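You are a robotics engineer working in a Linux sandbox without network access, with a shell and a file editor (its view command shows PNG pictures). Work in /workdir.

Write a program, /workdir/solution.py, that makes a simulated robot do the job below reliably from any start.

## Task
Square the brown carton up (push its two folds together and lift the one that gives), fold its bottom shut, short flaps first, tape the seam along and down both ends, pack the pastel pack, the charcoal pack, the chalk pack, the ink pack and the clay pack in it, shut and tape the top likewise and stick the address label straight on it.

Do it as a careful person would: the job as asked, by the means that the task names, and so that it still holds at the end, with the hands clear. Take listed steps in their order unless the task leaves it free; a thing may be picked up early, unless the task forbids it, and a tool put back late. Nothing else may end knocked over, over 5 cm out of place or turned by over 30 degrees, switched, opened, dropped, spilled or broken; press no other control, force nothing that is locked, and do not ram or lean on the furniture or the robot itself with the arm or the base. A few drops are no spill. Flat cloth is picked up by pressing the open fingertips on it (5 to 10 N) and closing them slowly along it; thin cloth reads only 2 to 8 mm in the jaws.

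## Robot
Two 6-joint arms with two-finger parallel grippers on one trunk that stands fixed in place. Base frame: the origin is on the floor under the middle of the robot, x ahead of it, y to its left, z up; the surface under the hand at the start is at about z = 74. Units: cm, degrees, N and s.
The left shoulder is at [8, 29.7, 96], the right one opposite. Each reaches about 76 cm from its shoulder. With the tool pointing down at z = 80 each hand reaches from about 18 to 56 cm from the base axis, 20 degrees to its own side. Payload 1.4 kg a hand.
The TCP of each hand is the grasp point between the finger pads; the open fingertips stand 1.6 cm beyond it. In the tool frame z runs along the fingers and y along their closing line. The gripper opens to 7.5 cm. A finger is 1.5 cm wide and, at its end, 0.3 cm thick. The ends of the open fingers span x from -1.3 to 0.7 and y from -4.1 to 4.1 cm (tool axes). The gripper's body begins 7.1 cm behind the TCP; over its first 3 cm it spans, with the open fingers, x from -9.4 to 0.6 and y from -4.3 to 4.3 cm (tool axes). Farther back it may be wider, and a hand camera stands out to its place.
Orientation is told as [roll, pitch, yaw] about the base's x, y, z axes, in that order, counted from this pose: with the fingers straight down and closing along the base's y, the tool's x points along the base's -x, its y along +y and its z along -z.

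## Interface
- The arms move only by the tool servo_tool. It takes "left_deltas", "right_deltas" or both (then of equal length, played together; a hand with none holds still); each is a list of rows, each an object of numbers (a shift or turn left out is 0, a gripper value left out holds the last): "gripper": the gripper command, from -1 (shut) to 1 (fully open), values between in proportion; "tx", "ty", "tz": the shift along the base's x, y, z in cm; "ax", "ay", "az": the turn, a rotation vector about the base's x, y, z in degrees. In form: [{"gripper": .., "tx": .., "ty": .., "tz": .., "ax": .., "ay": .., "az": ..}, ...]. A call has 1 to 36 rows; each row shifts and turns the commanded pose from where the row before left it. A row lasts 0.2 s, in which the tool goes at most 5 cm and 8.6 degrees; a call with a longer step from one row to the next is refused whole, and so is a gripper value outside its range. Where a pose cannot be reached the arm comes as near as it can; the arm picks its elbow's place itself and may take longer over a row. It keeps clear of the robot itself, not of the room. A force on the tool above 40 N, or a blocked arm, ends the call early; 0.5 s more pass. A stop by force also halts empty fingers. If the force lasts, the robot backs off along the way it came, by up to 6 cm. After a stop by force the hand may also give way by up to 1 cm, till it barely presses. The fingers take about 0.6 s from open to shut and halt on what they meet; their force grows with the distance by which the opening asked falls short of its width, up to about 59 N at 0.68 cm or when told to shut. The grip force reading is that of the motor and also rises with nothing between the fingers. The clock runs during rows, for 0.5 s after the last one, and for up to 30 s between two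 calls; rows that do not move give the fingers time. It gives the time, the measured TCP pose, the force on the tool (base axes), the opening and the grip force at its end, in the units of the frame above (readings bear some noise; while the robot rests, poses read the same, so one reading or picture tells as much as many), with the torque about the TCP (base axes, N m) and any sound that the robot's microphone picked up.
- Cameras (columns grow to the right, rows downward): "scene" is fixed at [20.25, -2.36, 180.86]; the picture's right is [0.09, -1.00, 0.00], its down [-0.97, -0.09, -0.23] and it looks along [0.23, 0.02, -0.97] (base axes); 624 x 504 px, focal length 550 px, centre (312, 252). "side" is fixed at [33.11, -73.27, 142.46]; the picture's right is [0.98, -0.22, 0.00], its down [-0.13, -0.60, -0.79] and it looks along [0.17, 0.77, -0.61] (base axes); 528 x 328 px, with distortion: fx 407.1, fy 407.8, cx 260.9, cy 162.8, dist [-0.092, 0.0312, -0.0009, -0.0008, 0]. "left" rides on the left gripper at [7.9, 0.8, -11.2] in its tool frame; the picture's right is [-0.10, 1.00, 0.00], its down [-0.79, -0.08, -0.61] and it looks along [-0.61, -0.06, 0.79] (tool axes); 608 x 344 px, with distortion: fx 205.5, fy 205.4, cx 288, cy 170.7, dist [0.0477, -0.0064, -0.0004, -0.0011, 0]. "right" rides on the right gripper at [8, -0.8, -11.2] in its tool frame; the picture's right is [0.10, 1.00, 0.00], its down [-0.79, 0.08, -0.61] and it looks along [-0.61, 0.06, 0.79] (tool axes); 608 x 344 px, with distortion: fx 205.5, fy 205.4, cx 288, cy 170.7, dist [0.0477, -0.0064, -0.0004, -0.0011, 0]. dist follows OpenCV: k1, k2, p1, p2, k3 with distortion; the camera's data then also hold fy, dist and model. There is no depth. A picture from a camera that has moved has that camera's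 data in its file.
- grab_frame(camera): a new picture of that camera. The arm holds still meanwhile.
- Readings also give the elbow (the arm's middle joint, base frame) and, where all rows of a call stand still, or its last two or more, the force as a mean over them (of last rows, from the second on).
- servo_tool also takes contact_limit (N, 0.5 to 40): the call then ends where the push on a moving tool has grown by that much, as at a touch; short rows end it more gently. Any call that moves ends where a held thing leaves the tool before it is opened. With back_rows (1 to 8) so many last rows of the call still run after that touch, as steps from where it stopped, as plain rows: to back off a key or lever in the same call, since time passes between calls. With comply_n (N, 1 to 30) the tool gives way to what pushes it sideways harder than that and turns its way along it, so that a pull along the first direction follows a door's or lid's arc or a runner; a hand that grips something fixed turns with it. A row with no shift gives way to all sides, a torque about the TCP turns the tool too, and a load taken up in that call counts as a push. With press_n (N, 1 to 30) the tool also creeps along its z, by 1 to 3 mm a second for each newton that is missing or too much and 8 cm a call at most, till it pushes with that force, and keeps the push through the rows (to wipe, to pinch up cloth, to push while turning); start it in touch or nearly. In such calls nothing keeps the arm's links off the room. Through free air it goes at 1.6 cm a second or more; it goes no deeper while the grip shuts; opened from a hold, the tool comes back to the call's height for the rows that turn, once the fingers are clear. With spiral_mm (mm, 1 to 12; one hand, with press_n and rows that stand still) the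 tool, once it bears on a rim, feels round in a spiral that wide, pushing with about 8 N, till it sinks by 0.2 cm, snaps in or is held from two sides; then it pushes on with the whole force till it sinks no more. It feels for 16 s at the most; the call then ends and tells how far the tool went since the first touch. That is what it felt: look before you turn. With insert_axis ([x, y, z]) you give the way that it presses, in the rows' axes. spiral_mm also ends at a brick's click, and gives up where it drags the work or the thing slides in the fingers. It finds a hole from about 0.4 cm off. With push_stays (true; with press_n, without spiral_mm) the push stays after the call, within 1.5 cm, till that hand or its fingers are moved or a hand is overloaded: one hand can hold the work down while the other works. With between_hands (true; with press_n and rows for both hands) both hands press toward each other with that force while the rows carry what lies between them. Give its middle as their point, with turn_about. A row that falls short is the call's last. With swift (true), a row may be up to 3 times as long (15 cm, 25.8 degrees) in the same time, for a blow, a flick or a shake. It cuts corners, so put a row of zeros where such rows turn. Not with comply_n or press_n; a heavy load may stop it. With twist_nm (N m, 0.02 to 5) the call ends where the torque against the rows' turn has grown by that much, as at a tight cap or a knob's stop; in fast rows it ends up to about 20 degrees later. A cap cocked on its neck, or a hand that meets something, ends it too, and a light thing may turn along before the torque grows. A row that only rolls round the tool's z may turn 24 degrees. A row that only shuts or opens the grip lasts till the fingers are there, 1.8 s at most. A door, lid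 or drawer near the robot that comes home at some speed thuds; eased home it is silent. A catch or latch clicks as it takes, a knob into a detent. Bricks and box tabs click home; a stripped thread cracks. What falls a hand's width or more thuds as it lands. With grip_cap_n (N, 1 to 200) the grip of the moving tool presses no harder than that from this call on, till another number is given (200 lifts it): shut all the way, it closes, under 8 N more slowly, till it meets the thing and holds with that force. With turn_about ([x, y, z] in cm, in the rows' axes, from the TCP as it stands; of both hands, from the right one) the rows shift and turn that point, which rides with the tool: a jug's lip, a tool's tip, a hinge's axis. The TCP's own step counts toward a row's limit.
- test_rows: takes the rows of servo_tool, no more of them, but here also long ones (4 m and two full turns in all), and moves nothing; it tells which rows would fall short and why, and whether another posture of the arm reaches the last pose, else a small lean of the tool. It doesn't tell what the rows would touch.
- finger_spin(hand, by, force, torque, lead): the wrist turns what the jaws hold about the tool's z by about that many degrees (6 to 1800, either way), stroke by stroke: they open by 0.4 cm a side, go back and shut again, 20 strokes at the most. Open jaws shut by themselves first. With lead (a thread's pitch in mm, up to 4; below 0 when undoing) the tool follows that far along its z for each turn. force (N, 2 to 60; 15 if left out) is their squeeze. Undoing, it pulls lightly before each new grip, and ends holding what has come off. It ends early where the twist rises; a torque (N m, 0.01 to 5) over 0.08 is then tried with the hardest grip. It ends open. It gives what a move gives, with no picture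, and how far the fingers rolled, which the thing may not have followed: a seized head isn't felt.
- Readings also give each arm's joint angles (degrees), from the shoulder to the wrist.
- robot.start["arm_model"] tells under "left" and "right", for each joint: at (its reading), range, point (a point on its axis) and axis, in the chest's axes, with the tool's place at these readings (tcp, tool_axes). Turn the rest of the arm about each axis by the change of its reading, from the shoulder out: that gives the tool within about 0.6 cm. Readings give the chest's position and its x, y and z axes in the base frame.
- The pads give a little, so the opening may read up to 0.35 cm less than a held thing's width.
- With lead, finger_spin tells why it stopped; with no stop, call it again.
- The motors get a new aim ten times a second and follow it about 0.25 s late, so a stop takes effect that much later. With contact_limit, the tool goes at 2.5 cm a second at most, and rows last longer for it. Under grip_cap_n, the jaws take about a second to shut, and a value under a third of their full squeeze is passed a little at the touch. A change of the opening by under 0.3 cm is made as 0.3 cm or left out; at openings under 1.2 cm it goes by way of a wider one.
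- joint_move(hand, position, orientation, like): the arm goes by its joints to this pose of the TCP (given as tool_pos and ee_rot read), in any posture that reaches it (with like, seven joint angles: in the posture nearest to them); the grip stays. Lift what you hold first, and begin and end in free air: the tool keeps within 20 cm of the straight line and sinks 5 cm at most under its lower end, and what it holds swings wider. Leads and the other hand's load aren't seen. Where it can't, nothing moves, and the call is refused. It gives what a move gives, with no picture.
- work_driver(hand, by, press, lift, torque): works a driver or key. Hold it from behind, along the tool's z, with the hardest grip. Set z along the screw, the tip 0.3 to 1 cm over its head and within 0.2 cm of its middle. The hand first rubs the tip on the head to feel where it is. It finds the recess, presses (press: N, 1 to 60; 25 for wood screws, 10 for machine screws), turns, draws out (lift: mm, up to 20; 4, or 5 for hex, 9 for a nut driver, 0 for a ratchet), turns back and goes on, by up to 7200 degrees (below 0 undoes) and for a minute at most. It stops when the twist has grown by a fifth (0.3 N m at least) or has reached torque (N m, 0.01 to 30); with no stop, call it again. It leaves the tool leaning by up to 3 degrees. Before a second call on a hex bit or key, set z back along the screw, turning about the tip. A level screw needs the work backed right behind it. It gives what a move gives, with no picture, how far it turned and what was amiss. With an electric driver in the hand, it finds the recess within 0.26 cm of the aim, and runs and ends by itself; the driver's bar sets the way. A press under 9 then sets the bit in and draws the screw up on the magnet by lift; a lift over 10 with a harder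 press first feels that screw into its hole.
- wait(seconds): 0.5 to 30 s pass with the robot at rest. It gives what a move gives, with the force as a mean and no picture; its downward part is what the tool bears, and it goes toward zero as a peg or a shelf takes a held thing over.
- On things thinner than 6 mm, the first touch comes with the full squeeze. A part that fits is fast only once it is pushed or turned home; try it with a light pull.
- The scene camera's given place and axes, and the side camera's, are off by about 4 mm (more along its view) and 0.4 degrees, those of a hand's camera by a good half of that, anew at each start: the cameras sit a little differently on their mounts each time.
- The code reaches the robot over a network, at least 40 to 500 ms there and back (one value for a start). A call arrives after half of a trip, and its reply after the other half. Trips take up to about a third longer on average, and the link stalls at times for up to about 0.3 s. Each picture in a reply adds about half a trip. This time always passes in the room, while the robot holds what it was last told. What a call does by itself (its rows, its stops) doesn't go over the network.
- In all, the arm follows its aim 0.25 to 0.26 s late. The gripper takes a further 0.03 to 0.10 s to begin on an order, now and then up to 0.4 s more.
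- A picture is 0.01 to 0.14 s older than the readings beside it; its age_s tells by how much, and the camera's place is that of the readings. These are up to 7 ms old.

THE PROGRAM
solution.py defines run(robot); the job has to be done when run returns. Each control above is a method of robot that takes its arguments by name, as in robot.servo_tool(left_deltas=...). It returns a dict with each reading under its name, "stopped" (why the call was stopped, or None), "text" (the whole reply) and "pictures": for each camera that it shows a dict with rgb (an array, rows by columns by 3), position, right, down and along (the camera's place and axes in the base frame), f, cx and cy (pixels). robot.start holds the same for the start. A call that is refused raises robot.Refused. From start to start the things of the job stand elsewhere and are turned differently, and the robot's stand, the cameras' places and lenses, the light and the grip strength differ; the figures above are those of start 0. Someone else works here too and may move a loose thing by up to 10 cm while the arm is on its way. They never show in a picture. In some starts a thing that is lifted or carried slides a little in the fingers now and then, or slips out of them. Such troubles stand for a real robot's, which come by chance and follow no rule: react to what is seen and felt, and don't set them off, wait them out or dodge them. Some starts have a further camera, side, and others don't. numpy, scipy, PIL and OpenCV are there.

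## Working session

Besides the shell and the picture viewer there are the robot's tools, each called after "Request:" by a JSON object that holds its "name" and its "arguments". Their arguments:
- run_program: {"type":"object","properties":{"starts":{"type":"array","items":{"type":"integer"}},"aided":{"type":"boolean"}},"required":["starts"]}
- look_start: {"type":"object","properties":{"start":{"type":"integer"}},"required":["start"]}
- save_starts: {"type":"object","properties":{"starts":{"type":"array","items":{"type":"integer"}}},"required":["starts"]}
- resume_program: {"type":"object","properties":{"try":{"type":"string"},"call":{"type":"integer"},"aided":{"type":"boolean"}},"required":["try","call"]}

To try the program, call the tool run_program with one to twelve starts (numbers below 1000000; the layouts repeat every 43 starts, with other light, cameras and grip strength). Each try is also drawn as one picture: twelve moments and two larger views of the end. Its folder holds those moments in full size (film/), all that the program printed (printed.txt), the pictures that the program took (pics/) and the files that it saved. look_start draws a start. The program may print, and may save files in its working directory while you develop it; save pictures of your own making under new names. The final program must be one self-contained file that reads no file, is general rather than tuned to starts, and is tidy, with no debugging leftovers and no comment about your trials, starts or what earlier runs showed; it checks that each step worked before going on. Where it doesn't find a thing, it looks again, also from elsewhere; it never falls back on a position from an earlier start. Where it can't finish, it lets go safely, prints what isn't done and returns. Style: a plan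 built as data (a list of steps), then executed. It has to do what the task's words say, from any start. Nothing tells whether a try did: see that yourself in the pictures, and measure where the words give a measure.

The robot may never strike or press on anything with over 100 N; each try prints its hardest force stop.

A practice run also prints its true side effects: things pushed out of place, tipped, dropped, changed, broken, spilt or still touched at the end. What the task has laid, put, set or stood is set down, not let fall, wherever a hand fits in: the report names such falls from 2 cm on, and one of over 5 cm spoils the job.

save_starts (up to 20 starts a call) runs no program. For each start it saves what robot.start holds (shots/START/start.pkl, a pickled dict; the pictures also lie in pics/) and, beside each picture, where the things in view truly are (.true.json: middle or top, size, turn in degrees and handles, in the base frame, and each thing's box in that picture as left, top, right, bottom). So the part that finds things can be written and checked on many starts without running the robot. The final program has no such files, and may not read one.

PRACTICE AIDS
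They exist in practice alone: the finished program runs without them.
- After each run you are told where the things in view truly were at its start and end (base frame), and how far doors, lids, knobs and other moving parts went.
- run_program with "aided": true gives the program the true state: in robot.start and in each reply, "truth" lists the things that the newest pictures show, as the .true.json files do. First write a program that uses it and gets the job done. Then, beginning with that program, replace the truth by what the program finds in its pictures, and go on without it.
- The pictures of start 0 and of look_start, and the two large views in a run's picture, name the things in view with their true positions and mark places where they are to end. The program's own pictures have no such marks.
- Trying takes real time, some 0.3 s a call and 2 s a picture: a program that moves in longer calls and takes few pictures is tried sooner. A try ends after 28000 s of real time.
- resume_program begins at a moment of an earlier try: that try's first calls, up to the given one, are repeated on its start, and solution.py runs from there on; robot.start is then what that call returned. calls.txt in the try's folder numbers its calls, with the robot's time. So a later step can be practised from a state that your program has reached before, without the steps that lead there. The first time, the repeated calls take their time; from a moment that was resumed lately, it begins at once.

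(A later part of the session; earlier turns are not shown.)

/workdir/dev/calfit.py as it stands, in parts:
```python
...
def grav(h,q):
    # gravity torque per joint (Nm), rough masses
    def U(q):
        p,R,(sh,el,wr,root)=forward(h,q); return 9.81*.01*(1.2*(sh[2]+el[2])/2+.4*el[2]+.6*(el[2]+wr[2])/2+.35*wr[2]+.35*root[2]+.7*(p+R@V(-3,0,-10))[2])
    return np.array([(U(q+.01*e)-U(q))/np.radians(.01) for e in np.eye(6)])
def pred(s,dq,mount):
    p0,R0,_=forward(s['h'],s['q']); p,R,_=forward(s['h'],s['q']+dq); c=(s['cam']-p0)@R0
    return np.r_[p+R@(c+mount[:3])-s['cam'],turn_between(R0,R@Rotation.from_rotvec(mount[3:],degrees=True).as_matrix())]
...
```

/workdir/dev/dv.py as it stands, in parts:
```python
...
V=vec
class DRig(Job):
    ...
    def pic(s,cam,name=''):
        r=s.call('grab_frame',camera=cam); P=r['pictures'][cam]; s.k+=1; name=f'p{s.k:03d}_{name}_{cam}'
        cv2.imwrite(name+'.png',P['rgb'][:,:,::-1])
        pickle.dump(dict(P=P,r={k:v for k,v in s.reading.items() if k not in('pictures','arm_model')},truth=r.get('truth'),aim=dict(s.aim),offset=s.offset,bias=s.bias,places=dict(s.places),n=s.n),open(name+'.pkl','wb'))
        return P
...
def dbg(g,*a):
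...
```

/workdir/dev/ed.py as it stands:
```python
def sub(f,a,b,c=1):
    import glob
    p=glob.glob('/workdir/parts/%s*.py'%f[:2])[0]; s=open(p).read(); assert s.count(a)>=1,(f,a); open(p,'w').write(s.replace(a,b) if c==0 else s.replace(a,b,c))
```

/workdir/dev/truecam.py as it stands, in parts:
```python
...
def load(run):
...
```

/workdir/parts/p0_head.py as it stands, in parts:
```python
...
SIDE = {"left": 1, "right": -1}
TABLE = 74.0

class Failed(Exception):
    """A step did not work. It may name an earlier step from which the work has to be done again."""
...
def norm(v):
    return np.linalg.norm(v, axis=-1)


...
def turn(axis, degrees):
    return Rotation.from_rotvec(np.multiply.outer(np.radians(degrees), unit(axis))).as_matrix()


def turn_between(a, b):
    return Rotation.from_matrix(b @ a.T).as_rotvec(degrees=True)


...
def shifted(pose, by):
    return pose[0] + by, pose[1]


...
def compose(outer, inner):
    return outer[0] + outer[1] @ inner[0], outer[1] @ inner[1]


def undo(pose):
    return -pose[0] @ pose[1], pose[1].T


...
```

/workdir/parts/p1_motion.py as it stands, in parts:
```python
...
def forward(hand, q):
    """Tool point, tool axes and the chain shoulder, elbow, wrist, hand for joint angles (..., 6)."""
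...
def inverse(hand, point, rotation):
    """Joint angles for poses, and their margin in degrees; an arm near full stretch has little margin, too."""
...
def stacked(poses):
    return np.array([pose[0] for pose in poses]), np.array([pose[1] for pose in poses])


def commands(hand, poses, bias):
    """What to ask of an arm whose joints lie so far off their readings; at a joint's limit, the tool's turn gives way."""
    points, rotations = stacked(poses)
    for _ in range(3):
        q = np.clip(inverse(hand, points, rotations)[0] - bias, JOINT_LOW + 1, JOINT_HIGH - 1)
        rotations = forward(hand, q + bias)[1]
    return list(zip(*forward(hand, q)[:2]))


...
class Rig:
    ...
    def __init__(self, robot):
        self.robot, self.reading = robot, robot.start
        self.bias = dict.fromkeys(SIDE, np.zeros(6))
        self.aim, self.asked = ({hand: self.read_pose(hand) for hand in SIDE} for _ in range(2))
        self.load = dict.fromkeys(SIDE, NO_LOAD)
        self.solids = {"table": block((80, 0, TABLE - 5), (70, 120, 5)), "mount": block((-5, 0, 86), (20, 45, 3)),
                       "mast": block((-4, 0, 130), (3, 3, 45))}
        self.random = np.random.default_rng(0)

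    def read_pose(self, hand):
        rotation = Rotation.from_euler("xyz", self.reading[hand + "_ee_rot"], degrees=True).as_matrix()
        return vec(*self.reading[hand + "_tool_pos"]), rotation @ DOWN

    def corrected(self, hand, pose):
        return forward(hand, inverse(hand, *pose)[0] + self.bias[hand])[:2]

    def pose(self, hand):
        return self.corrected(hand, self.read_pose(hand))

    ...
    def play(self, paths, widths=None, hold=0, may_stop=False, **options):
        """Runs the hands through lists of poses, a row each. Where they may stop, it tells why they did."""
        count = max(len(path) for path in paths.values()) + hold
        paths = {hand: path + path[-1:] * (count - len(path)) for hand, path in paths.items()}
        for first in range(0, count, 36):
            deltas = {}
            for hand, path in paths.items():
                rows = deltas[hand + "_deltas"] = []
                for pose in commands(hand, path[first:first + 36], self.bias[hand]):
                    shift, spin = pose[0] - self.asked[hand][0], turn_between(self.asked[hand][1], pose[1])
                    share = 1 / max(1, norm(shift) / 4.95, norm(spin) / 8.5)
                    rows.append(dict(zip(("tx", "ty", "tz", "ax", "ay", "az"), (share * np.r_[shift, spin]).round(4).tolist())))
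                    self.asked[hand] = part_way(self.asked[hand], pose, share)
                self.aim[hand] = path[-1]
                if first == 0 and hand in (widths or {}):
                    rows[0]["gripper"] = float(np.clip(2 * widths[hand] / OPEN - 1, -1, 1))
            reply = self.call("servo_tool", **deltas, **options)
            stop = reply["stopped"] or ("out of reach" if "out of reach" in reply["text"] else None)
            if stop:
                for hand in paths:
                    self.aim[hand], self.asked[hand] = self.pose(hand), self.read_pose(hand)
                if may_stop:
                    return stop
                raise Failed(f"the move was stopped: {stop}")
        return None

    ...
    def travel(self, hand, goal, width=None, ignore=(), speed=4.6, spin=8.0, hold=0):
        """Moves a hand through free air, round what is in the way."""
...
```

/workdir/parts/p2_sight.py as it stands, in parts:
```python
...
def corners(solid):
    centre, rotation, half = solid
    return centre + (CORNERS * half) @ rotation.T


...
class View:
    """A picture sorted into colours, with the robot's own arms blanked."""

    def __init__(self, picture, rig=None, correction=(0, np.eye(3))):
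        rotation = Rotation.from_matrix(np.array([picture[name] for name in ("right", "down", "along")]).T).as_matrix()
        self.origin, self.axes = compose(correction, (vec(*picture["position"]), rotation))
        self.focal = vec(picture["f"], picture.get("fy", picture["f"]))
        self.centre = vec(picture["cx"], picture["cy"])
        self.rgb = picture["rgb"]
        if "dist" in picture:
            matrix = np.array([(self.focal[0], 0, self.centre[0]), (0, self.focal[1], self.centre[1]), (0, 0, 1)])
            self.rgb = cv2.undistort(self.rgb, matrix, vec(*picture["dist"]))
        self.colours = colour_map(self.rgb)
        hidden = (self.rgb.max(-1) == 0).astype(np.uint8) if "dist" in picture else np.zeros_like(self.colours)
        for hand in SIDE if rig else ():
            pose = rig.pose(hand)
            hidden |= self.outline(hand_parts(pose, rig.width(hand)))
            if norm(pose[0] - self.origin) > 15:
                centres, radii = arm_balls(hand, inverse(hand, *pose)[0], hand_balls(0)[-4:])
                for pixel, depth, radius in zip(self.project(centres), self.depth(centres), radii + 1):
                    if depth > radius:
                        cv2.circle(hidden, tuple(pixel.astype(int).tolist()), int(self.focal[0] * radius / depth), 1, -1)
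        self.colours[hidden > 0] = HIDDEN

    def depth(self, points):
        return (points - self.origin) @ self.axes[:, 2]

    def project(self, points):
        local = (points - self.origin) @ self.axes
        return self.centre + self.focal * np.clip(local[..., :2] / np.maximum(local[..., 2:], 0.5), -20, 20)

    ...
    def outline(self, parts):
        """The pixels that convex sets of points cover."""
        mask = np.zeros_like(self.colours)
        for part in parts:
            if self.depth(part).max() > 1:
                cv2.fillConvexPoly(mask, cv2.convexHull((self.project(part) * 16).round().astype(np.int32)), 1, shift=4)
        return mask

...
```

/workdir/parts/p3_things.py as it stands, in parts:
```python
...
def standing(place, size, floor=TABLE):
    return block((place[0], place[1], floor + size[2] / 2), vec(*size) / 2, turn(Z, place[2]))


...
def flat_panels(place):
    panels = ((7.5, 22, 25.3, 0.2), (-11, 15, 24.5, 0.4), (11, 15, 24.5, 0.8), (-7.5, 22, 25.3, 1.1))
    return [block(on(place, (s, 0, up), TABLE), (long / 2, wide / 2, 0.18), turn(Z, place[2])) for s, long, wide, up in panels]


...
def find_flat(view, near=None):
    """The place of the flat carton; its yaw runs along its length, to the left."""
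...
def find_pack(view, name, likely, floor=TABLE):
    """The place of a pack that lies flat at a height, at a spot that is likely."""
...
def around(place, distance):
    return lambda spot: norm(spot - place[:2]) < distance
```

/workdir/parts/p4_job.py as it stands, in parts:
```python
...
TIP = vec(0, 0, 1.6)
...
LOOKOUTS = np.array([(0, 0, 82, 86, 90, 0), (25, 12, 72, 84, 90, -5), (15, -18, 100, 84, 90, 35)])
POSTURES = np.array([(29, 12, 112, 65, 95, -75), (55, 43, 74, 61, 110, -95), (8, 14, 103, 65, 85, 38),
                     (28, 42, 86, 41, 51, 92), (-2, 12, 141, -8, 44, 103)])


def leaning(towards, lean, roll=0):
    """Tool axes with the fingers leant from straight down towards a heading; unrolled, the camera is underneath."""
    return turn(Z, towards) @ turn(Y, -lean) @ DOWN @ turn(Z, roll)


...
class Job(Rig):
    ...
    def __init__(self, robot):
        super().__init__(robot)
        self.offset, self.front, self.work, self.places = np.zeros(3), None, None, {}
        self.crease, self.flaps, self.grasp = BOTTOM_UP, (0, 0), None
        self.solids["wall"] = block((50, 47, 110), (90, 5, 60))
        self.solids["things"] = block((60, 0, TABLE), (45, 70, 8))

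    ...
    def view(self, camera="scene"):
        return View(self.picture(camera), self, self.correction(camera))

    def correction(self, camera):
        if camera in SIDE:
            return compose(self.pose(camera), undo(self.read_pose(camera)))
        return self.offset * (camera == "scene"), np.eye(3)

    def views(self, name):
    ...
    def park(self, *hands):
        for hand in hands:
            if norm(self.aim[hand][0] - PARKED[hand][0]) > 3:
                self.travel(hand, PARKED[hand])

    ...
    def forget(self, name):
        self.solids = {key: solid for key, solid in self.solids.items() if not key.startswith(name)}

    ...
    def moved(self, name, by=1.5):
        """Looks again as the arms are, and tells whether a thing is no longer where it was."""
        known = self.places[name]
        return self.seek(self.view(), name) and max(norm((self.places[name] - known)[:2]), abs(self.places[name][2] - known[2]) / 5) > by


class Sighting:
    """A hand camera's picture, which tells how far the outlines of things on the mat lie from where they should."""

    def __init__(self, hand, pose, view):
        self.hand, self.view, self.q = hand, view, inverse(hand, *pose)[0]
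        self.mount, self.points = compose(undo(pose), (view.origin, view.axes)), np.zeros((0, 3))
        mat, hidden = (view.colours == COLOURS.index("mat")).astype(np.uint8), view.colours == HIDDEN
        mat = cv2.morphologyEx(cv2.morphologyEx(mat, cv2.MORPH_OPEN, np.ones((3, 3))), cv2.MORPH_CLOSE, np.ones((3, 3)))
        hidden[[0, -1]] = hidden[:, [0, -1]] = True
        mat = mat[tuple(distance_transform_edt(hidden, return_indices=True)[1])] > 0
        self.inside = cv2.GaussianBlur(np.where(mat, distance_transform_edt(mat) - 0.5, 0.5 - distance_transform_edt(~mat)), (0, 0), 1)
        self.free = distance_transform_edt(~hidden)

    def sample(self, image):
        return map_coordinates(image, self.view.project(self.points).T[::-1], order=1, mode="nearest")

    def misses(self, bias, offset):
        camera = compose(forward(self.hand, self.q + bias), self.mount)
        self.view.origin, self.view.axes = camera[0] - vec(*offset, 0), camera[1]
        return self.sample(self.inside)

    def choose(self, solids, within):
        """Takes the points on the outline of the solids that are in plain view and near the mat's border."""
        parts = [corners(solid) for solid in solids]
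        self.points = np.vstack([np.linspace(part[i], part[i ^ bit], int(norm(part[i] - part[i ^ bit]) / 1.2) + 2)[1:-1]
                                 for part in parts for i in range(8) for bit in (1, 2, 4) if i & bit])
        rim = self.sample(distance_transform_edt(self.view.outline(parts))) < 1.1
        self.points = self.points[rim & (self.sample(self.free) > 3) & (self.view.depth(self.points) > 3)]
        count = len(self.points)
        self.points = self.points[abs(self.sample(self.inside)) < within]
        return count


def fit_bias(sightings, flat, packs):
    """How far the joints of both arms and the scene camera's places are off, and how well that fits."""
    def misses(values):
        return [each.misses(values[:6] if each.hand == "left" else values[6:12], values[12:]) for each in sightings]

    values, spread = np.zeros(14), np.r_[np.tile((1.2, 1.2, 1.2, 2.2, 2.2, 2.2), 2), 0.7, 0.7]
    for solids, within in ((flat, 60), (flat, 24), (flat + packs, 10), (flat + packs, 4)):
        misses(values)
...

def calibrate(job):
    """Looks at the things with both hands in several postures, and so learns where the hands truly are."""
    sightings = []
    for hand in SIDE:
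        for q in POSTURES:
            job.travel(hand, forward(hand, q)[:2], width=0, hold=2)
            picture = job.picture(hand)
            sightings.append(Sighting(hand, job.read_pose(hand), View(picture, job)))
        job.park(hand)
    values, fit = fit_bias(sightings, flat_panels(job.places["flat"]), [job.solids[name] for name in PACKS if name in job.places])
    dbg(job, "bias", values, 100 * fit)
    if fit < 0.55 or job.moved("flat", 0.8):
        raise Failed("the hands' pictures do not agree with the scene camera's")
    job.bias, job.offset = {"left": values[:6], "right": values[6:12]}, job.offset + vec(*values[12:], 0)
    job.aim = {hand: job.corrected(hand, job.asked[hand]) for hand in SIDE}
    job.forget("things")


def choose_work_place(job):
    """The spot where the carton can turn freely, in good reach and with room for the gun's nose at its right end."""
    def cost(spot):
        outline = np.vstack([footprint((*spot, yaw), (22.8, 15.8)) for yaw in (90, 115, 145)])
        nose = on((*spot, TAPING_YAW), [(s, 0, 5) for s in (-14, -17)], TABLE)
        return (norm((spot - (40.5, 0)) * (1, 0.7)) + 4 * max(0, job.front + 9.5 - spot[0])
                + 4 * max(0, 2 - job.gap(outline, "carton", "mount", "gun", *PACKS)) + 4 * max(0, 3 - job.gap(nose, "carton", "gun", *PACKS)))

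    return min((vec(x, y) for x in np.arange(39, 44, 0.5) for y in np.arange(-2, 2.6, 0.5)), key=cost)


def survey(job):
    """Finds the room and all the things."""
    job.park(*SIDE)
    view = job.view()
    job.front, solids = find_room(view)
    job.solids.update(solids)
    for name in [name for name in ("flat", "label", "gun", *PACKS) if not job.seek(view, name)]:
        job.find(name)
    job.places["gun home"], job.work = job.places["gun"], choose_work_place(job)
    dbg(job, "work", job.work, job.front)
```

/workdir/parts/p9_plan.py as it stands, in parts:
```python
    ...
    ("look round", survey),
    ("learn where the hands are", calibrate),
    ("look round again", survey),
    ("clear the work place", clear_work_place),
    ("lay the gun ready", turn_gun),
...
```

```bash
cd /workdir/dev; export OMP_NUM_THREADS=1; cat > ed1.py <<'E'
import re
p='/workdir/parts/p4_job.py'; s=open(p).read()
a=s.index('class Sighting:'); b=s.index('def calibrate(job):')
s=s[:a]+'''class Sighting:
    """A hand camera's picture, which tells how far the outlines of things on the mat lie from where they should."""

    def __init__(self, hand, pose, view):
        self.hand, self.view, self.q = hand, view, inverse(hand, *pose)[0]
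        self.mount = compose(undo(pose), (view.origin, view.axes))
        mat, hidden = (view.colours == COLOURS.index("mat")).astype(np.uint8), view.colours == HIDDEN
        mat = cv2.morphologyEx(cv2.morphologyEx(mat, cv2.MORPH_OPEN, np.ones((3, 3))), cv2.MORPH_CLOSE, np.ones((3, 3)))
        hidden[[0, -1]] = hidden[:, [0, -1]] = True
        mat = mat[tuple(distance_transform_edt(hidden, return_indices=True)[1])] > 0
        self.inside = cv2.GaussianBlur(np.where(mat, distance_transform_edt(mat) - 0.5, 0.5 - distance_transform_edt(~mat)), (0, 0), 1)
        self.free = distance_transform_edt(~hidden)

    def sample(self, image, points, errors):
        """A picture's values at points, given the errors of the six joints and of the things' x and y."""
        camera = compose(forward(self.hand, self.q + errors[:6]), self.mount)
        self.view.origin, self.view.axes = camera[0] - vec(*errors[6:], 0), camera[1]
        return map_coordinates(image, self.view.project(points).T[::-1], order=1, mode="nearest")

    def misses(self, solids, errors):
        """How far inside the mat the solids' outlines lie, in pixels, and how that grows with each error."""
        parts = [corners(solid) for solid in solids]
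        points = np.vstack([np.linspace(part[i], part[i ^ bit], int(norm(part[i] - part[i ^ bit]) / 1.2) + 2)[1:-1]
                            for part in parts for i in range(8) for bit in (1, 2, 4) if i & bit])
        points = points[(self.sample(self.free, points, errors) > 3) & (self.view.depth(points) > 3)]
        points = points[self.sample(cv2.distanceTransform(self.view.outline(parts), cv2.DIST_L2, 3), points, errors) < 1.1]
        slopes = [self.sample(self.inside, points, errors + step) - self.sample(self.inside, points, errors - step) for step in np.eye(8) / 10]
        return self.sample(self.inside, points, errors), 5 * np.array(slopes).T


def fit_bias(sightings, flat, packs):
    """How far the joints of both arms and the scene camera's places are off, and the share of the outlines that then fits.

    Each posture has errors of its own besides, from play and sag.
    """
    spread = np.r_[np.tile(JOINT_BIAS, 2), 0.45, 0.45, np.tile(JOINT_PLAY, len(sightings))]
    values, pick = np.zeros(len(spread)), np.eye(len(spread))
    mixes = [np.vstack([pick[6 * (each.hand == "right"):][:6] + pick[14 + 6 * i:][:6], pick[12:14]]) for i, each in enumerate(sightings)]
    for scale in np.geomspace(12, 1, 16):
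        normal, pull, fitting = np.diag(spread ** -2), -values / spread ** 2, []
        for each, mix in zip(sightings, mixes):
            misses, slopes = each.misses(flat + packs * int(scale < 6), mix @ values)
            weighted = (slopes @ mix).T / (1 + (misses / scale) ** 2) ** 2 / (2 * scale) ** 2
            normal, pull = normal + weighted @ slopes @ mix, pull - weighted @ misses
            fitting += list(abs(misses) < 2)
        values += np.linalg.solve(normal, pull)
    return values[:14], sum(fitting) / max(len(fitting), 400)


'''+s[b:]
s=s.replace('''def leaning(towards''','''def leaning(towards''',1).replace('''(-2, 12, 141, -8, 44, 103)])
''','''(-2, 12, 141, -8, 44, 103)])
JOINT_BIAS, JOINT_PLAY = vec(1.2, 1.2, 1.2, 2.2, 2.2, 2.2), vec(0.25, 0.25, 0.25, 0.7, 0.7, 0.5)
''')
open(p,'w').write(s)
E
python3 ed1.py; cat > t_cal3.py <<'E'
from dv import *
import truecam
class R_(Job):
    def __init__(s,r): s.reading=r; s.bias=dict.fromkeys(SIDE,np.zeros(6))
def data(run):
    fs=sorted(glob.glob('/workdir/runs/%s/p[0-9]*.pkl'%run)); T={}
    for f in fs: T.update({t['name']:t for t in pickle.load(open(f,'rb'))['truth']})
    d=pickle.load(open([f for f in fs if 'scene' in f][0],'rb')); v=View(d['P'],R_(d['r'])); flat=find_flat(v)
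    yaw=T['brown carton inside']['yaw']%180; c=(V(*T['brown carton back wall']['centre'])+7.5*turn(Z,yaw)@X); packs=[]; E=[flat[:2]-c[:2]]
    for k in PACKS:
        p=find_pack(v,k,around(V(*T[k+' pack']['centre']),5))
        if p is not None: packs.append(standing(p,PACKS[k][1])); E.append(p[:2]-T[k+' pack']['centre'][:2])
    S=[]
    for s in truecam.load(run):
        d=pickle.load(open(s['f'],'rb')); r=R_(d['r']); S.append(Sighting(s['h'],r.read_pose(s['h']),View(d['P'],r)))
    return flat_panels(flat),packs,S,np.array(E),flat[2]-yaw
def tiperr(s,v):
    D=Rotation.from_rotvec(v[3:],degrees=True).as_matrix(); tip=s['pose'][0]+s['pose'][1]@TIP
    return s['cam']+v[:3]+D@(tip-s['cam']),D@s['pose'][1]
def evaluate(val,ref,E):
    out=''
    for j,h in enumerate(SIDE):
        e=[];r=[]
        for s in ref:
            if s['h']==h and s['n']>55 and np.trace(s['cov'][3:,3:])<1.5:
                p,R,_=forward(h,s['q']+val[6*j:6*j+6]); t,Rt=tiperr(s,s['v']); e.append(p+R@TIP-t-V(*(E+val[12:]),0)); r.append(turn_between(Rt,R))
        e=np.array(e); r=np.array(r); out+=' | %s %s rms %.2f rot %s %.1f'%(h[0],e.mean(0).round(1),np.sqrt((e**2).sum(1).mean()),r.mean(0).round(1),np.sqrt((r**2).sum(1).mean()))
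    return out
if __name__=='__main__':
  rng=np.random.default_rng(1)
  for n in (10,39,14):
    ref=truecam.load('087_start%d'%n); flat,packs,S,E,dy=data('087_start%d'%n); print(n,'scene err',E[0],E[1:].mean(0),'yaw %.1f'%dy,evaluate(np.zeros(14),ref,E[0]))
    for k in (22,8,8,8):
        ids=np.r_[rng.permutation(22)[:k],22+rng.permutation(22)[:k]]; t=time.time(); v,fit=fit_bias([S[i] for i in ids],flat,packs)
        print('  ',k,'fit %.2f t%.0f'%(fit,time.time()-t),v[12:],evaluate(v,ref,E[0]))
    flat,packs,S,E,dy=data('088_start%d'%n); v,fit=fit_bias(S,flat,packs); print('   088 fit %.2f'%fit,v[12:],evaluate(v,ref,E[0]))
E
python3 t_cal3.py
```

```text
10 scene err [0.   0.17] [0.04 0.18] yaw 0.2  | l [-0.6 -0.3  0.6] rms 1.26 rot [-1.6 -0.2  2.4] 3.3 | r [-0.1  0.6  0.9] rms 1.43 rot [-1.4 -3.6  3.2] 5.5
   22 fit 0.90 t3 [-1.02  0.49]  | l [ 0.1 -0.2  0.3] rms 0.78 rot [0.2 0.5 0.3] 1.0 | r [ 0.1 -0.   0.3] rms 0.67 rot [-0.   0.4  0.1] 1.3
   8 fit 0.90 t1 [-0.88  0.44]  | l [ 0.  -0.3  0.3] rms 0.80 rot [0.1 0.5 0.2] 0.9 | r [ 0.  -0.1  0.3] rms 0.65 rot [-0.   0.1  0.1] 1.2
   8 fit 0.87 t1 [-0.92  0.39]  | l [ 0.1 -0.2  0.2] rms 0.78 rot [0.1 0.5 0.2] 0.9 | r [0.1 0.  0.3] rms 0.68 rot [0.  0.1 0.2] 1.2
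   8 fit 0.92 t1 [-0.71  0.38]  | l [0.1 0.  0.2] rms 0.72 rot [0.4 0.3 0.3] 1.0 | r [ 0.  -0.   0.1] rms 0.62 rot [-0.   0.2 -0. ] 1.2
   088 fit 0.89 [-0.71  0.34]  | l [-0.1 -0.1  0.2] rms 0.75 rot [0.1 1.  0.3] 1.3 | r [ 0.1 -0.2  0.4] rms 0.77 rot [-0.5 -0.  -0.2] 1.4
39 scene err [-0.37  0.02] [0.14 0.34] yaw -0.1  | l [ 0.4 -0.5  0.3] rms 1.06 rot [-2.4 -0.4 -0.4] 2.8 | r [ 0.5 -0.7 -0.2] rms 1.11 rot [-1.1  3.2  2.7] 4.6
   22 fit 0.69 t3 [0.44 0.34]  | l [0.  0.2 0.2] rms 0.74 rot [0.1 0.2 0. ] 1.1 | r [ 0.2 -0.4  0.1] rms 0.76 rot [0.4 1.  0.2] 1.5
   8 fit 0.71 t1 [0.43 0.3 ]  | l [-0.   0.2  0.1] rms 0.74 rot [ 0.1  0.1 -0.1] 1.1 | r [ 0.2 -0.3  0.1] rms 0.72 rot [0.1 1.3 0.2] 1.6
   8 fit 0.68 t1 [0.6  0.25]  | l [-0.1  0.3 -0. ] rms 0.80 rot [ 0.1 -0.1 -0. ] 1.1 | r [ 0.3 -0.3  0.1] rms 0.74 rot [0.3 1.3 0.3] 1.6
   8 fit 0.72 t1 [ 0.61 -0.13]  | l [-0.3  0.4  0. ] rms 0.87 rot [-0.  -0.  -0.4] 1.1 | r [ 0.4 -0.1  0. ] rms 0.71 rot [0.2 1.2 0.2] 1.6
   088 fit 0.65 [0.44 0.16]  | l [-0.1  0.3  0.2] rms 0.78 rot [-0.3 -0.5  0.1] 1.2 | r [ 0.4 -0.5  0. ] rms 0.86 rot [0.1 1.8 0.5] 2.1
14 scene err [-0.21  0.64] [0.04 0.63] yaw -0.1  | l [ 0.2 -0.4 -0.2] rms 0.66 rot [-0.8  1.1 -0.7] 1.9 | r [ 0.  -0.1  0.4] rms 0.63 rot [ 2.  -0.6 -1.3] 2.7
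   22 fit 0.86 t3 [ 0.04 -0.7 ]  | l [ 0.2  0.1 -0.1] rms 0.40 rot [-0.1 -0.1 -0.4] 0.7 | r [-0.   0.1  0.1] rms 0.44 rot [-0.  -0.  -0.4] 1.0
   8 fit 0.86 t1 [-0.01 -0.6 ]  | l [ 0.2  0.2 -0. ] rms 0.45 rot [ 0.  -0.1 -0.5] 0.8 | r [-0.  -0.   0.1] rms 0.42 rot [ 0.1  0.  -0.2] 0.9
   8 fit 0.85 t1 [ 0.03 -0.57]  | l [ 0.2  0.1 -0. ] rms 0.39 rot [-0.2  0.  -0.4] 0.7 | r [-0.1  0.  -0. ] rms 0.42 rot [ 0.2  0.  -0.2] 1.0
   8 fit 0.86 t1 [ 0.03 -0.51]  | l [ 0.2 -0.1 -0.1] rms 0.43 rot [-0.1  0.2 -0.2] 0.7 | r [-0.1  0.1  0. ] rms 0.44 rot [ 0.2 -0.  -0.2] 0.9
   088 fit 0.85 [-0.13 -0.36]  | l [ 0.3  0.  -0.1] rms 0.50 rot [ 0.   0.4 -0.2] 0.8 | r [-0.   0.1  0. ] rms 0.46 rot [ 0.8 -0.4 -0.3] 1.3
```

```bash
cd /workdir/dev; export OMP_NUM_THREADS=1; cat > calfit3.py <<'E'
import sys; sys.argv=sys.argv[:1]
from calfit import *
for n in (10,39,14):
  S=load('087_start%d'%n)
  for h in SIDE:
    ss=[s for s in S if s['h']==h and s['n']>50 and s['rms']<1.15]
    for s in ss: s['g']=grav(h,s['q']); s['L']=np.linalg.cholesky(np.linalg.inv(s['cov']+np.diag([.01]*3+[.01]*3))).T; s['lag']=inverse(h,*s['aim'])[0]-s['q']
    qm=np.mean([s['q'] for s in ss],0); out=[]
    for name,feat in (('const',lambda s:0*s['g']),('grav',lambda s:s['g']),('scale',lambda s:(s['q']-qm)/50),('sign',lambda s:np.tanh(s['g']*20)),('lag',lambda s:np.tanh(s['lag']*3))):
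      for tr in (0,1):
        def res(x): return np.concatenate([s['L']@(pred(s,x[:6]+x[12:18]*feat(s),x[6:12])-s['v']+tr*np.r_[x[18:],0,0,0]) for s in ss]+[x[:6]/3,x[6:9]/.2,x[9:12]/.25,x[12:]/3])
        f=least_squares(res,np.zeros(21),loss='soft_l1'); x=f.x
        out.append('%s%s %.0f'%(name,'+T' if tr else '',f.cost)+(' %s'%x[18:].round(1) if tr and name in('const','grav') else '')+(' %s'%x[12:18].round(1) if tr and name in('grav','scale') else ''))
    print(n,h[0],len(ss),'; '.join(out))
E
python3 calfit3.py
```

```text
10 l 20 const 78; const+T 51 [ 1.  -0.5  0.1]; grav 56; grav+T 46 [ 0.8 -0.4  0. ] [ 0.  -0.  -0.1 -0.3  0.6 -2.3]; scale 51; scale+T 45 [-0.2 -0.3 -0.2 -0.4  0.3  0.1]; sign 51; sign+T 44; lag 64; lag+T 44
10 r 20 const 109; const+T 54 [ 1.5 -1.1 -0. ]; grav 97; grav+T 48 [ 1.5 -1.  -0. ] [ 0.  -0.  -0.2 -0.6 -0.1  0.8]; scale 100; scale+T 45 [ 0.3 -0.7 -1.  -0.8 -0.   0. ]; sign 100; sign+T 50; lag 94; lag+T 42
39 l 15 const 88; const+T 61 [ 1.3 -0.2  0.2]; grav 69; grav+T 51 [ 1.2 -0.1  0.5] [ 0.  -0.1 -0.1 -0.7  0.1 -1.1]; scale 60; scale+T 49 [-0.4 -0.3 -0.6 -0.9  0.1 -0. ]; sign 67; sign+T 52; lag 76; lag+T 57
39 r 11 const 91; const+T 71 [-1.4  0.3 -1. ]; grav 78; grav+T 66 [-1.1  0.4 -0.6] [ 0.  -0.1 -0.2 -0.7 -1.1  0.3]; scale 74; scale+T 64 [-0.2 -0.6 -1.1 -0.9 -0.3 -0.1]; sign 91; sign+T 68; lag 87; lag+T 62
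14 l 18 const 40; const+T 34 [-0.2 -0.4  0. ]; grav 34; grav+T 28 [-0.3 -0.4  0.1] [ 0.  -0.1  0.1 -0.8 -0.4 -1.3]; scale 29; scale+T 22 [-0.3 -0.2 -0.4 -0.8 -0.2 -0.2]; sign 36; sign+T 29; lag 36; lag+T 29
14 r 18 const 74; const+T 40 [ 1.4 -0.1  0.5]; grav 65; grav+T 36 [ 1.5 -0.1  0.4] [ 0.  -0.  -0.2 -0.4 -0.1  1. ]; scale 60; scale+T 36 [-0.1 -0.4 -0.5 -0.4  0.1 -0. ]; sign 67; sign+T 38; lag 55; lag+T 31
```

```bash
cd /workdir/dev; export OMP_NUM_THREADS=1; cat > ed1.py <<'E'
p='/workdir/parts/p4_job.py'; s=open(p).read()
s=s.replace('''given the errors of the six joints and of the things' x and y."""
        camera = compose(forward(self.hand, self.q + errors[:6]), self.mount)
        self.view.origin, self.view.axes = camera[0] - vec(*errors[6:], 0), camera[1]''','''given the errors of the six joints and of the arm's place."""
        self.view.origin, self.view.axes = shifted(compose(forward(self.hand, self.q + errors[:6]), self.mount), errors[6:])''')
s=s.replace('np.eye(8) / 10','np.eye(9) / 10')
a=s.index('def fit_bias('); b=s.index('def calibrate(job):')
s=s[:a]+'''def fit_errors(sightings, flat, packs):
    """How far an arm's joints and place are off, and the share of the outlines that then fits.

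    Each posture has errors of its own besides, from play and sag.
    """
    spread = np.r_[LASTING_ERRORS, np.tile(PASSING_ERRORS, len(sightings))]
    values, pick = np.zeros(len(spread)), np.eye(len(spread)).reshape(-1, 9, len(spread))
    for scale in np.geomspace(12, 1, 16):
        normal, pull, fitting = np.diag(spread ** -2), -values / spread ** 2, []
        for each, mix in zip(sightings, pick[0] + pick[1:]):
            misses, slopes = each.misses(flat + packs * int(scale < 6), mix @ values)
            weighted = (slopes @ mix).T / (1 + (misses / scale) ** 2) ** 2 / (2 * scale) ** 2
            normal, pull = normal + weighted @ slopes @ mix, pull - weighted @ misses
            fitting += list(abs(misses) < 2)
        values += np.linalg.solve(normal, pull)
    return values[:9], sum(fitting) / max(len(fitting), 200)


'''+s[b:]
s=s.replace('JOINT_BIAS, JOINT_PLAY = vec(1.2, 1.2, 1.2, 2.2, 2.2, 2.2), vec(0.25, 0.25, 0.25, 0.7, 0.7, 0.5)','LASTING_ERRORS, PASSING_ERRORS = vec(1.5, 1.5, 1.5, 2.5, 2.5, 2.5, 1.2, 1.2, 0.8), vec(0.25, 0.25, 0.25, 0.6, 0.6, 0.5, 0.1, 0.1, 0.1)')
open(p,'w').write(s)
p='t_cal3.py'; s=open(p).read()
s=s.replace("s['q']+val[6*j:6*j+6]); t,Rt=tiperr(s,s['v']); e.append(p+R@TIP-t-V(*(E+val[12:]),0))","s['q']+val[j][:6]); t,Rt=tiperr(s,s['v']); e.append(p+R@TIP+val[j][6:]-t-V(*E,0))")
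s=s.replace("evaluate(np.zeros(14)","evaluate(np.zeros((2,9))").replace("if __name__","def fit_bias(S,flat,packs):\n    r=[fit_errors([s for s in S if s.hand==h],flat,packs) for h in SIDE]; return np.array([x[0] for x in r]),min(x[1] for x in r)\nif __name__").replace("v[12:]","v[:,6:].ravel().round(1)").replace("(22,8,8,8)","(22,8,8)").replace("        print('  ',k,","        if k==22: print(v.round(1).tolist())\n        print('  ',k,")
open(p,'w').write(s)
E
python3 ed1.py; python3 t_cal3.py
```

```text
10 scene err [0.   0.17] [0.04 0.18] yaw 0.2  | l [-0.6 -0.3  0.6] rms 1.26 rot [-1.6 -0.2  2.4] 3.3 | r [-0.1  0.6  0.9] rms 1.43 rot [-1.4 -3.6  3.2] 5.5
[[-0.1, 0.7, 0.0, 0.9, 0.4, -2.8, 1.0, -0.4, 0.1], [-0.3, 0.3, 0.3, 1.7, -2.2, 4.0, 1.2, -0.8, -0.2]]
   22 fit 0.88 t3 [ 1.  -0.4  0.1  1.2 -0.8 -0.2]  | l [ 0.1 -0.2  0.3] rms 0.78 rot [0.2 0.6 0.3] 1.0 | r [ 0.1 -0.1  0.3] rms 0.66 rot [0.1 0.4 0.2] 1.3
   8 fit 0.89 t1 [ 1.  -0.4  0.3  1.  -0.6 -0.2]  | l [ 0.1 -0.3  0.3] rms 0.82 rot [0.1 0.6 0.2] 1.0 | r [ 0.1 -0.1  0.3] rms 0.64 rot [0.1 0.2 0.1] 1.2
   8 fit 0.87 t1 [ 1.1 -0.3  0.2  1.  -0.7 -0.1]  | l [ 0.2 -0.2  0.2] rms 0.79 rot [0.1 0.6 0.1] 0.9 | r [ 0.1 -0.1  0.3] rms 0.65 rot [0.2 0.2 0.3] 1.3
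   088 fit 0.88 [ 0.6 -0.1 -0.1  1.  -1.  -0.1]  | l [-0.1 -0.   0.1] rms 0.75 rot [-0.1  1.   0.2] 1.2 | r [ 0.1 -0.3  0.3] rms 0.75 rot [-0.   0.2  0.1] 1.2
39 scene err [-0.37  0.02] [0.14 0.34] yaw -0.1  | l [ 0.4 -0.5  0.3] rms 1.06 rot [-2.4 -0.4 -0.4] 2.8 | r [ 0.5 -0.7 -0.2] rms 1.11 rot [-1.1  3.2  2.7] 4.6
[[0.2, 0.2, 0.2, 1.8, 2.0, 0.2, 0.3, -0.1, 0.2], [0.2, -0.8, -0.4, -2.2, 2.4, 2.9, -1.8, 0.4, -0.6]]
   22 fit 0.71 t3 [ 0.3 -0.1  0.2 -1.8  0.4 -0.6]  | l [0.2 0.2 0.2] rms 0.72 rot [ 0.   0.6 -0.1] 1.1 | r [-0.2  0.1 -0. ] rms 0.62 rot [ 0.2 -0.  -0.4] 1.0
   8 fit 0.67 t1 [ 0.2 -0.1  0.2 -1.7  0.6 -0.5]  | l [0.3 0.1 0.3] rms 0.81 rot [-0.   0.6 -0. ] 1.1 | r [-0.   0.2  0. ] rms 0.60 rot [ 0.2  0.1 -0.3] 1.0
   8 fit 0.72 t1 [ 0.2 -0.1  0.1 -1.7  0.4 -0.4]  | l [0.1 0.2 0.1] rms 0.69 rot [ 0.   0.4 -0.3] 1.1 | r [-0.2  0.1  0. ] rms 0.63 rot [ 0.   0.2 -0.2] 0.9
   088 fit 0.67 [ 0.1  0.1  0.5 -1.5 -0.1 -0.4]  | l [0.1 0.4 0.3] rms 0.81 rot [-0.3  0.  -0.1] 1.0 | r [-0.1 -0.3 -0.1] rms 0.67 rot [0.5 0.6 0. ] 1.1
14 scene err [-0.21  0.64] [0.04 0.63] yaw -0.1  | l [ 0.2 -0.4 -0.2] rms 0.66 rot [-0.8  1.1 -0.7] 1.9 | r [ 0.  -0.1  0.4] rms 0.63 rot [ 2.  -0.6 -1.3] 2.7
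[[0.2, 0.2, 0.0, -1.0, 1.9, 0.4, -0.6, 0.4, 0.2], [0.3, 0.1, 0.4, 1.4, 0.6, -1.1, 0.7, 0.6, 0.1]]
   22 fit 0.87 t3 [-0.6  0.4  0.2  0.7  0.6  0.1]  | l [ 0.   0.  -0.1] rms 0.30 rot [ 0.1 -0.2 -0.2] 0.6 | r [ 0.1 -0.   0.1] rms 0.43 rot [ 0.1  0.3 -0.2] 0.9
   8 fit 0.88 t1 [-0.6  0.4  0.2  0.7  0.6  0.1]  | l [ 0.   0.2 -0.2] rms 0.39 rot [ 0.  -0.1 -0.2] 0.7 | r [0.1 0.  0.1] rms 0.43 rot [ 0.2  0.2 -0.2] 0.9
   8 fit 0.86 t1 [-0.6  0.6  0.2  0.7  0.5  0. ]  | l [ 0.   0.1 -0.1] rms 0.34 rot [-0.1 -0.4 -0.4] 0.8 | r [ 0.2 -0.   0.2] rms 0.45 rot [ 0.1  0.3 -0.3] 0.9
   088 fit 0.84 [-0.5  0.2  0.   0.6  0.3  0.3]  | l [ 0.1 -0.1 -0.2] rms 0.35 rot [ 0.1 -0.2 -0.2] 0.6 | r [ 0.1 -0.   0.1] rms 0.46 rot [ 0.7 -0.1 -0.1] 1.1
```

```bash
cd /workdir/dev; export OMP_NUM_THREADS=1; cat > calfit3.py <<'E'
import sys; sys.argv=sys.argv[:1]
from calfit import *
for n in (10,39,14):
  S=load('087_start%d'%n)
  for h in SIDE:
    ss=[s for s in S if s['h']==h and s['n']>50 and s['rms']<1.15]
    for s in ss: s['g']=grav(h,s['q']); s['L']=np.linalg.cholesky(np.linalg.inv(s['cov']+np.diag([.01]*3+[.01]*3))).T; s['lag']=inverse(h,*s['aim'])[0]-s['q']
    out=[]
    for name,J,M,T,W in (('J+T',1,0,1,0),('J+M',1,1,0,0),('J+M+T',1,1,1,0),('M+T+W',0,1,1,1),('all',1,1,1,1)):
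        sd=np.r_[[3 if J else .01]*6,[1.5 if M else .2]*3,[3 if M else .25]*3,[1.5 if T else .01]*3,[3 if W else .01]*3]
        def res(x): return np.concatenate([s['L']@(pred(s,x[:6],x[6:12])-s['v']+np.r_[x[12:15],x[15:]]) for s in ss]+[x/sd])
        f=least_squares(res,np.zeros(18),loss='soft_l1'); x=f.x
        out.append('%s %.0f'%(name,f.cost)+(' %s'%x[:15].round(1) if name=='J+M+T' else ''))
    print(n,h[0],len(ss),'; '.join(out))
E
python3 calfit3.py
```

```text
10 l 20 J+T 51; J+M 71; J+M+T 47 [-0.1 -0.5  1.9  0.1  0.2 -1.7 -0.8  0.2  0.1  0.1 -0.1  1.3  0.9 -0.5  0.1]; M+T+W 116; all 34
10 r 20 J+T 54; J+M 108; J+M+T 51 [-0.3  0.7  0.5  1.5 -2.5  2.6  0.2  0.6 -0.2  0.2 -0.6  1.6  1.5 -1.1 -0. ]; M+T+W 224; all 45
39 l 15 J+T 61; J+M 86; J+M+T 58 [ 0.3 -0.3  1.8  0.7  1.5  0.3  0.4 -0.3 -0.3 -0.3 -0.3 -0.1  1.4 -0.2  0.2]; M+T+W 130; all 47
39 r 11 J+T 71; J+M 89; J+M+T 69 [ 0.3 -0.1 -1.5 -1.4  2.3  1.4  0.1  0.1 -0.2  0.1 -0.5  1.1 -1.4  0.3 -1. ]; M+T+W 120; all 63
14 l 18 J+T 34; J+M 38; J+M+T 32 [ 0.2 -0.2  0.7 -1.3  1.7  0.4 -0.1 -0.1 -0.4 -0.2  0.3 -0.2 -0.2 -0.4  0. ]; M+T+W 72; all 30
14 r 18 J+T 40; J+M 71; J+M+T 36 [ 0.4  0.5  1.4  0.2  0.1 -0.6  0.5 -0.  -0.4  0.4 -0.2 -0.6  1.4 -0.1  0.4]; M+T+W 95; all 32
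```

```bash
cd /workdir/dev; export OMP_NUM_THREADS=1; cat ed.py; cat > ed1.py <<'E'
from ed import sub
sub('p1','''def commands(hand, poses, bias):
    """What to ask of an arm whose joints lie so far off their readings; at a joint's limit, the tool's turn gives way."""
    points, rotations = stacked(poses)
    for _ in range(3):
        q = np.clip(inverse(hand, points, rotations)[0] - bias, JOINT_LOW + 1, JOINT_HIGH - 1)
        rotations = forward(hand, q + bias)[1]
''','''def truly(hand, q, errors):
    """The pose of an arm that reads these joint angles, given the errors of its six joints and of its place."""
    return shifted(forward(hand, q + errors[:6]), errors[6:])


def commands(hand, poses, errors):
    """What to ask of an arm with these errors; at a joint's limit, the tool's turn gives way."""
    points, rotations = stacked(poses)
    for _ in range(3):
        q = np.clip(inverse(hand, points - errors[6:], rotations)[0] - errors[:6], JOINT_LOW + 1, JOINT_HIGH - 1)
        rotations = truly(hand, q, errors)[1]
''')
sub('p1','self.bias = dict.fromkeys(SIDE, np.zeros(6))','self.errors = dict.fromkeys(SIDE, np.zeros(9))')
sub('p1','return forward(hand, inverse(hand, *pose)[0] + self.bias[hand])[:2]','return truly(hand, inverse(hand, *pose)[0], self.errors[hand])')
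sub('p1','self.bias[hand]):','self.errors[hand]):')
sub('p4',''', given the errors of the six joints and of the arm's place."""
        self.view.origin, self.view.axes = shifted(compose(forward(self.hand, self.q + errors[:6]), self.mount), errors[6:])''',''', for an arm with these errors."""
        self.view.origin, self.view.axes = compose(truly(self.hand, self.q, errors), self.mount)''')
sub('p4','self.offset, self.front, self.work, self.places = np.zeros(3), None, None, {}','self.front, self.work, self.places = None, None, {}')
sub('p4','''        return View(self.picture(camera), self, self.correction(camera))

    def correction(self, camera):
        if camera in SIDE:
            return compose(self.pose(camera), undo(self.read_pose(camera)))
        return self.offset * (camera == "scene"), np.eye(3)
''','''        picture = self.picture(camera)
        return View(picture, self, compose(self.pose(camera), undo(self.read_pose(camera))) if camera in SIDE else UNMOVED)
''')
sub('p2','correction=(0, np.eye(3))','correction=UNMOVED')
sub('p0','TABLE = 74.0','UNMOVED = (np.zeros(3), np.eye(3))\nTABLE = 74.0')
p='/workdir/parts/p4_job.py'; s=open(p).read()
a=s.index('POSTURES ='); b=s.index('LASTING')
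s=s[:a]+'''POSTURES = np.array([(-7, 41, 75, 75, 38, 0), (8, 17, 103, 34, 62, 67), (43, 24, 84, 55, 72, 89), (55, 25, 92, 68, 117, 41),
                     (20, 7, 117, 46, 91, 37), (34, -4, 134, 25, 113, -20), (29, 12, 112, 65, 95, -75), (21, 31, 77, 61, 91, -35)])
'''+s[b:]
a=s.index('def calibrate(job):'); b=s.index('def choose_work_place')
s=s[:a]+'''def calibrate(job, hand):
    """Looks at the things in several postures, and so learns where a hand truly is."""
    sightings = []
    for q in POSTURES:
        job.travel(hand, forward(hand, q)[:2], width=0, hold=2)
        picture = job.picture(hand)
        sightings.append(Sighting(hand, job.read_pose(hand), View(picture, job)))
    job.park(hand)
    errors, fitting = fit_errors(sightings, flat_panels(job.places["flat"]), [job.solids[name] for name in PACKS])
    dbg(job, "errors", errors, 100 * fitting)
    if job.moved("flat", 0.8) or fitting < 0.35:
        raise Failed(f"the {hand} hand's pictures do not agree with the scene camera's")
    job.errors[hand] = errors
    job.aim[hand] = job.corrected(hand, job.asked[hand])


'''+s[b:]
s=s.replace('''    job.places["gun home"], job.work''','''    job.forget("things")
    job.places["gun home"], job.work''')
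open(p,'w').write(s)
sub('p9','''    ("learn where the hands are", calibrate),
    ("look round again", survey),
''','''    *[(f"learn where the {hand} hand is", calibrate, hand) for hand in SIDE],
''')
E
python3 ed1.py; sed -i 's/,offset=s.offset,bias=s.bias,/,errors=s.errors,/' dv.py; sed -i 's/s.bias=dict.fromkeys(SIDE,np.zeros(6))/s.errors=dict.fromkeys(SIDE,np.zeros(9))/' t_cal3.py; cat mock.py mock2.py
```

```text
def sub(f,a,b,c=1):
    import glob
    p=glob.glob('/workdir/parts/%s*.py'%f[:2])[0]; s=open(p).read(); assert s.count(a)>=1,(f,a); open(p,'w').write(s.replace(a,b) if c==0 else s.replace(a,b,c))
"""kinematic stand-in for the robot: checks row limits, reach and arm-arm gaps"""
from showcol import *
class Mock:
    class Refused(Exception): pass
    def __init__(s,n,pic=None):
        s.S=shot(n); s.start=s.S; g=Rig(s); s.P={h:g.pose(h) for h in SIDE}; s.w={h:7.5 for h in SIDE}; s.t=0; s.pic=pic; s.calls=0; s.min={}; s.held={}; s.job=None; s.notes=[]
    def reply(s,text='',**k):
        r=dict(clock=round(s.t,1),stopped=None,text=text,truth=[],**k)
        for h in SIDE:
            r.update({h+'_tool_pos':list(s.P[h][0]),h+'_ee_rot':list(Rotation.from_matrix(s.P[h][1]@DOWN.T).as_euler('xyz',degrees=True)),h+'_width':max(s.w[h],s.held.get(h,0)),h+'_force':[0,0,0],h+'_finger_force':0})
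        return r
    def wait(s,seconds): s.t+=seconds; return s.reply()
    def grab_frame(s,camera):
        s.t+=0.4; return s.reply(pictures={camera:s.pic if s.pic and camera=='scene' else s.S['pictures'][camera]})
    def servo_tool(s,left_deltas=None,right_deltas=None,**k):
        D={h:d for h,d in(('left',left_deltas),('right',right_deltas)) if d}; n=len(next(iter(D.values()))); assert 1<=n<=36; s.t+=0.8+0.2*n; s.calls+=1
        for i in range(n):
            for h,d in D.items():
                r=d[i]; t=V(r['tx'],r['ty'],r['tz']); a=V(r['ax'],r['ay'],r['az']); assert norm(t)<=5 and norm(a)<=8.6,(t,a)
                P=(s.P[h][0]+t,Rotation.from_rotvec(a,degrees=True).as_matrix()@s.P[h][1]); q,m=inverse(h,*P)
                if m<-0.05: s.notes.append('REACH %s %s q%s'%(h,P[0].round(),q.round())); return s.reply('out of reach')
                s.P[h]=P
                if 'gripper' in r: s.w[h]=(r['gripper']+1)*3.75
        return s.reply()
"""kinematic dry run of the whole plan on the saved layouts: least joint margin, gap to solids and to the other arm per step"""
import dv, inspect
from mock import *
L=pickle.load(open('/workdir/dev/layouts.pkl','rb'))
dv.pushing=lambda h,pose,spot,f: pose
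dv.find_pack=lambda *a: None; dv.find_label=lambda *a: None
class FV:
    def share(s,*a): return 1,100
class MJob(dv.Job):
    def view(s,camera='scene'): return FV()
    def seek(s,view,name):
        p=s.places[name]
        if name in('tube','carton') and len(p)==3: p=np.r_[p,90]
        s.note(name,p); return True
    def seek_near(s,name): return 0
    def spot(s,h,spot):
        p=dv.Job.spot(s,h,spot); f=inspect.stack()[1].function
        if f=='tip' and p[2]>83: p=p-2*Y
        if f=='go' and (p-V(*s.work,0))@axes(s.places['carton'])[0]>10.5 and p[2]>s.crease: p=p-3*Z
        if f=='go' and (p-V(*s.work,0))@axes(s.places['carton'])[0]<-12 and p[2]>s.crease+1: p=p+2*axes(s.places['carton'])[0]
        return p
    def grip(s,h,width,**k):
        f=inspect.stack()[1]; s.robot.held[h]=0
        if width==0: s.robot.held[h]={'stand_up':.3,'hold_flap':.3,'take_gun':2.2,'take_label':0}.get(f.function) if f.function!='seize' else PACKS[f.frame.f_locals['name']][1][1]
        dv.Job.grip(s,h,width,**k)
    def play(s,paths,widths=None,hold=0,**k):
        fn=[f.function for f in inspect.stack()[1:7] if f.function not in('line','follow','shift','settle','grip','go','carry_ends','press','squeeze')]; fn=fn[0] if fn[0]!='travel' else fn[1]+'>'
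        n=max(len(p) for p in paths.values()); Q={}
        for h in SIDE:
            P=paths.get(h,[s.aim[h]]); P=P+P[-1:]*(n-len(P)); Q[h]=inverse(h,np.array([p[0] for p in P]),np.array([p[1] for p in P]))
        W={h:(widths or {}).get(h,s.width(h)) for h in SIDE}
        B={h:arm_balls(h,Q[h][0],hand_balls(W[h])) for h in SIDE}
        s.rec('arm',fn,(norm(B['left'][0][:,:,None]-B['right'][0][:,None])-B['left'][1][:,None]-B['right'][1]).min())
        for h in paths:
            s.rec('m'+h[0],fn,Q[h][1].min())
            for name,so in s.solids.items():
                if name in('table','carton') or name.startswith('gun') and fn in('take_gun','put_gun') or name in PACKS and fn in('seize','drag') or name=='feeder' and fn=='take_label': continue
                c,r=arm_balls(h,Q[h][0],np.vstack([hand_balls(W[h]),s.load[h]])); s.rec(name,fn,(block_distance(so,c)-r).min())
        try: return dv.Job.play(s,paths,widths,hold,**k)
        except dv.Failed:
            for h in paths: s.robot.P[h]=s.aim[h]=paths[h][-1]
            s.reading=s.robot.reply()
    def rec(s,k,fn,v):
        if v<{'arm':1.0 if fn=='fold_longs' else 2.8,'ml':1,'mr':1}.get(k,0): key=fn+':'+k.rstrip(' 0126'); s.bad[key]=min(s.bad.get(key,9),round(float(v),1))
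def dry(n,first=1,last=99,verbose=False):
    m=Mock(n); g=MJob(m); g.bad={}; g.front,so,P=L[n]; g.solids.update(so); g.forget('things')
    for k,p in P.items(): g.note(k,p.copy())
    g.places['gun home'],g.work=g.places['gun'],dv.choose_work_place(g); g.park(*SIDE); out='%d f%.0f W%s'%(n,g.front,g.work.astype(int))
    for i,(words,step,*args) in list(enumerate(dv.PLAN))[first:last+1]:
        g.bad={}; t=m.t
        try: step(g,*args)
        except dv.Failed as e: g.bad['FAIL']=str(e)[:50]; g.load=dict.fromkeys(SIDE,NO_LOAD)
        if step is dv.pack: g.forget(args[0])
        if verbose: print(i,words,round(m.t-t),g.bad)
        if g.bad: out+=' |%d '%i+' '.join('%s %s'%kv for kv in g.bad.items())
    print(out,'t%d'%m.t,flush=True); return g
if __name__=='__main__':
    a=sys.argv[1:]; last=int(os.environ.get('LAST',99))
    for n in map(int,a): dry(n,last=last,verbose=len(a)==1)
```

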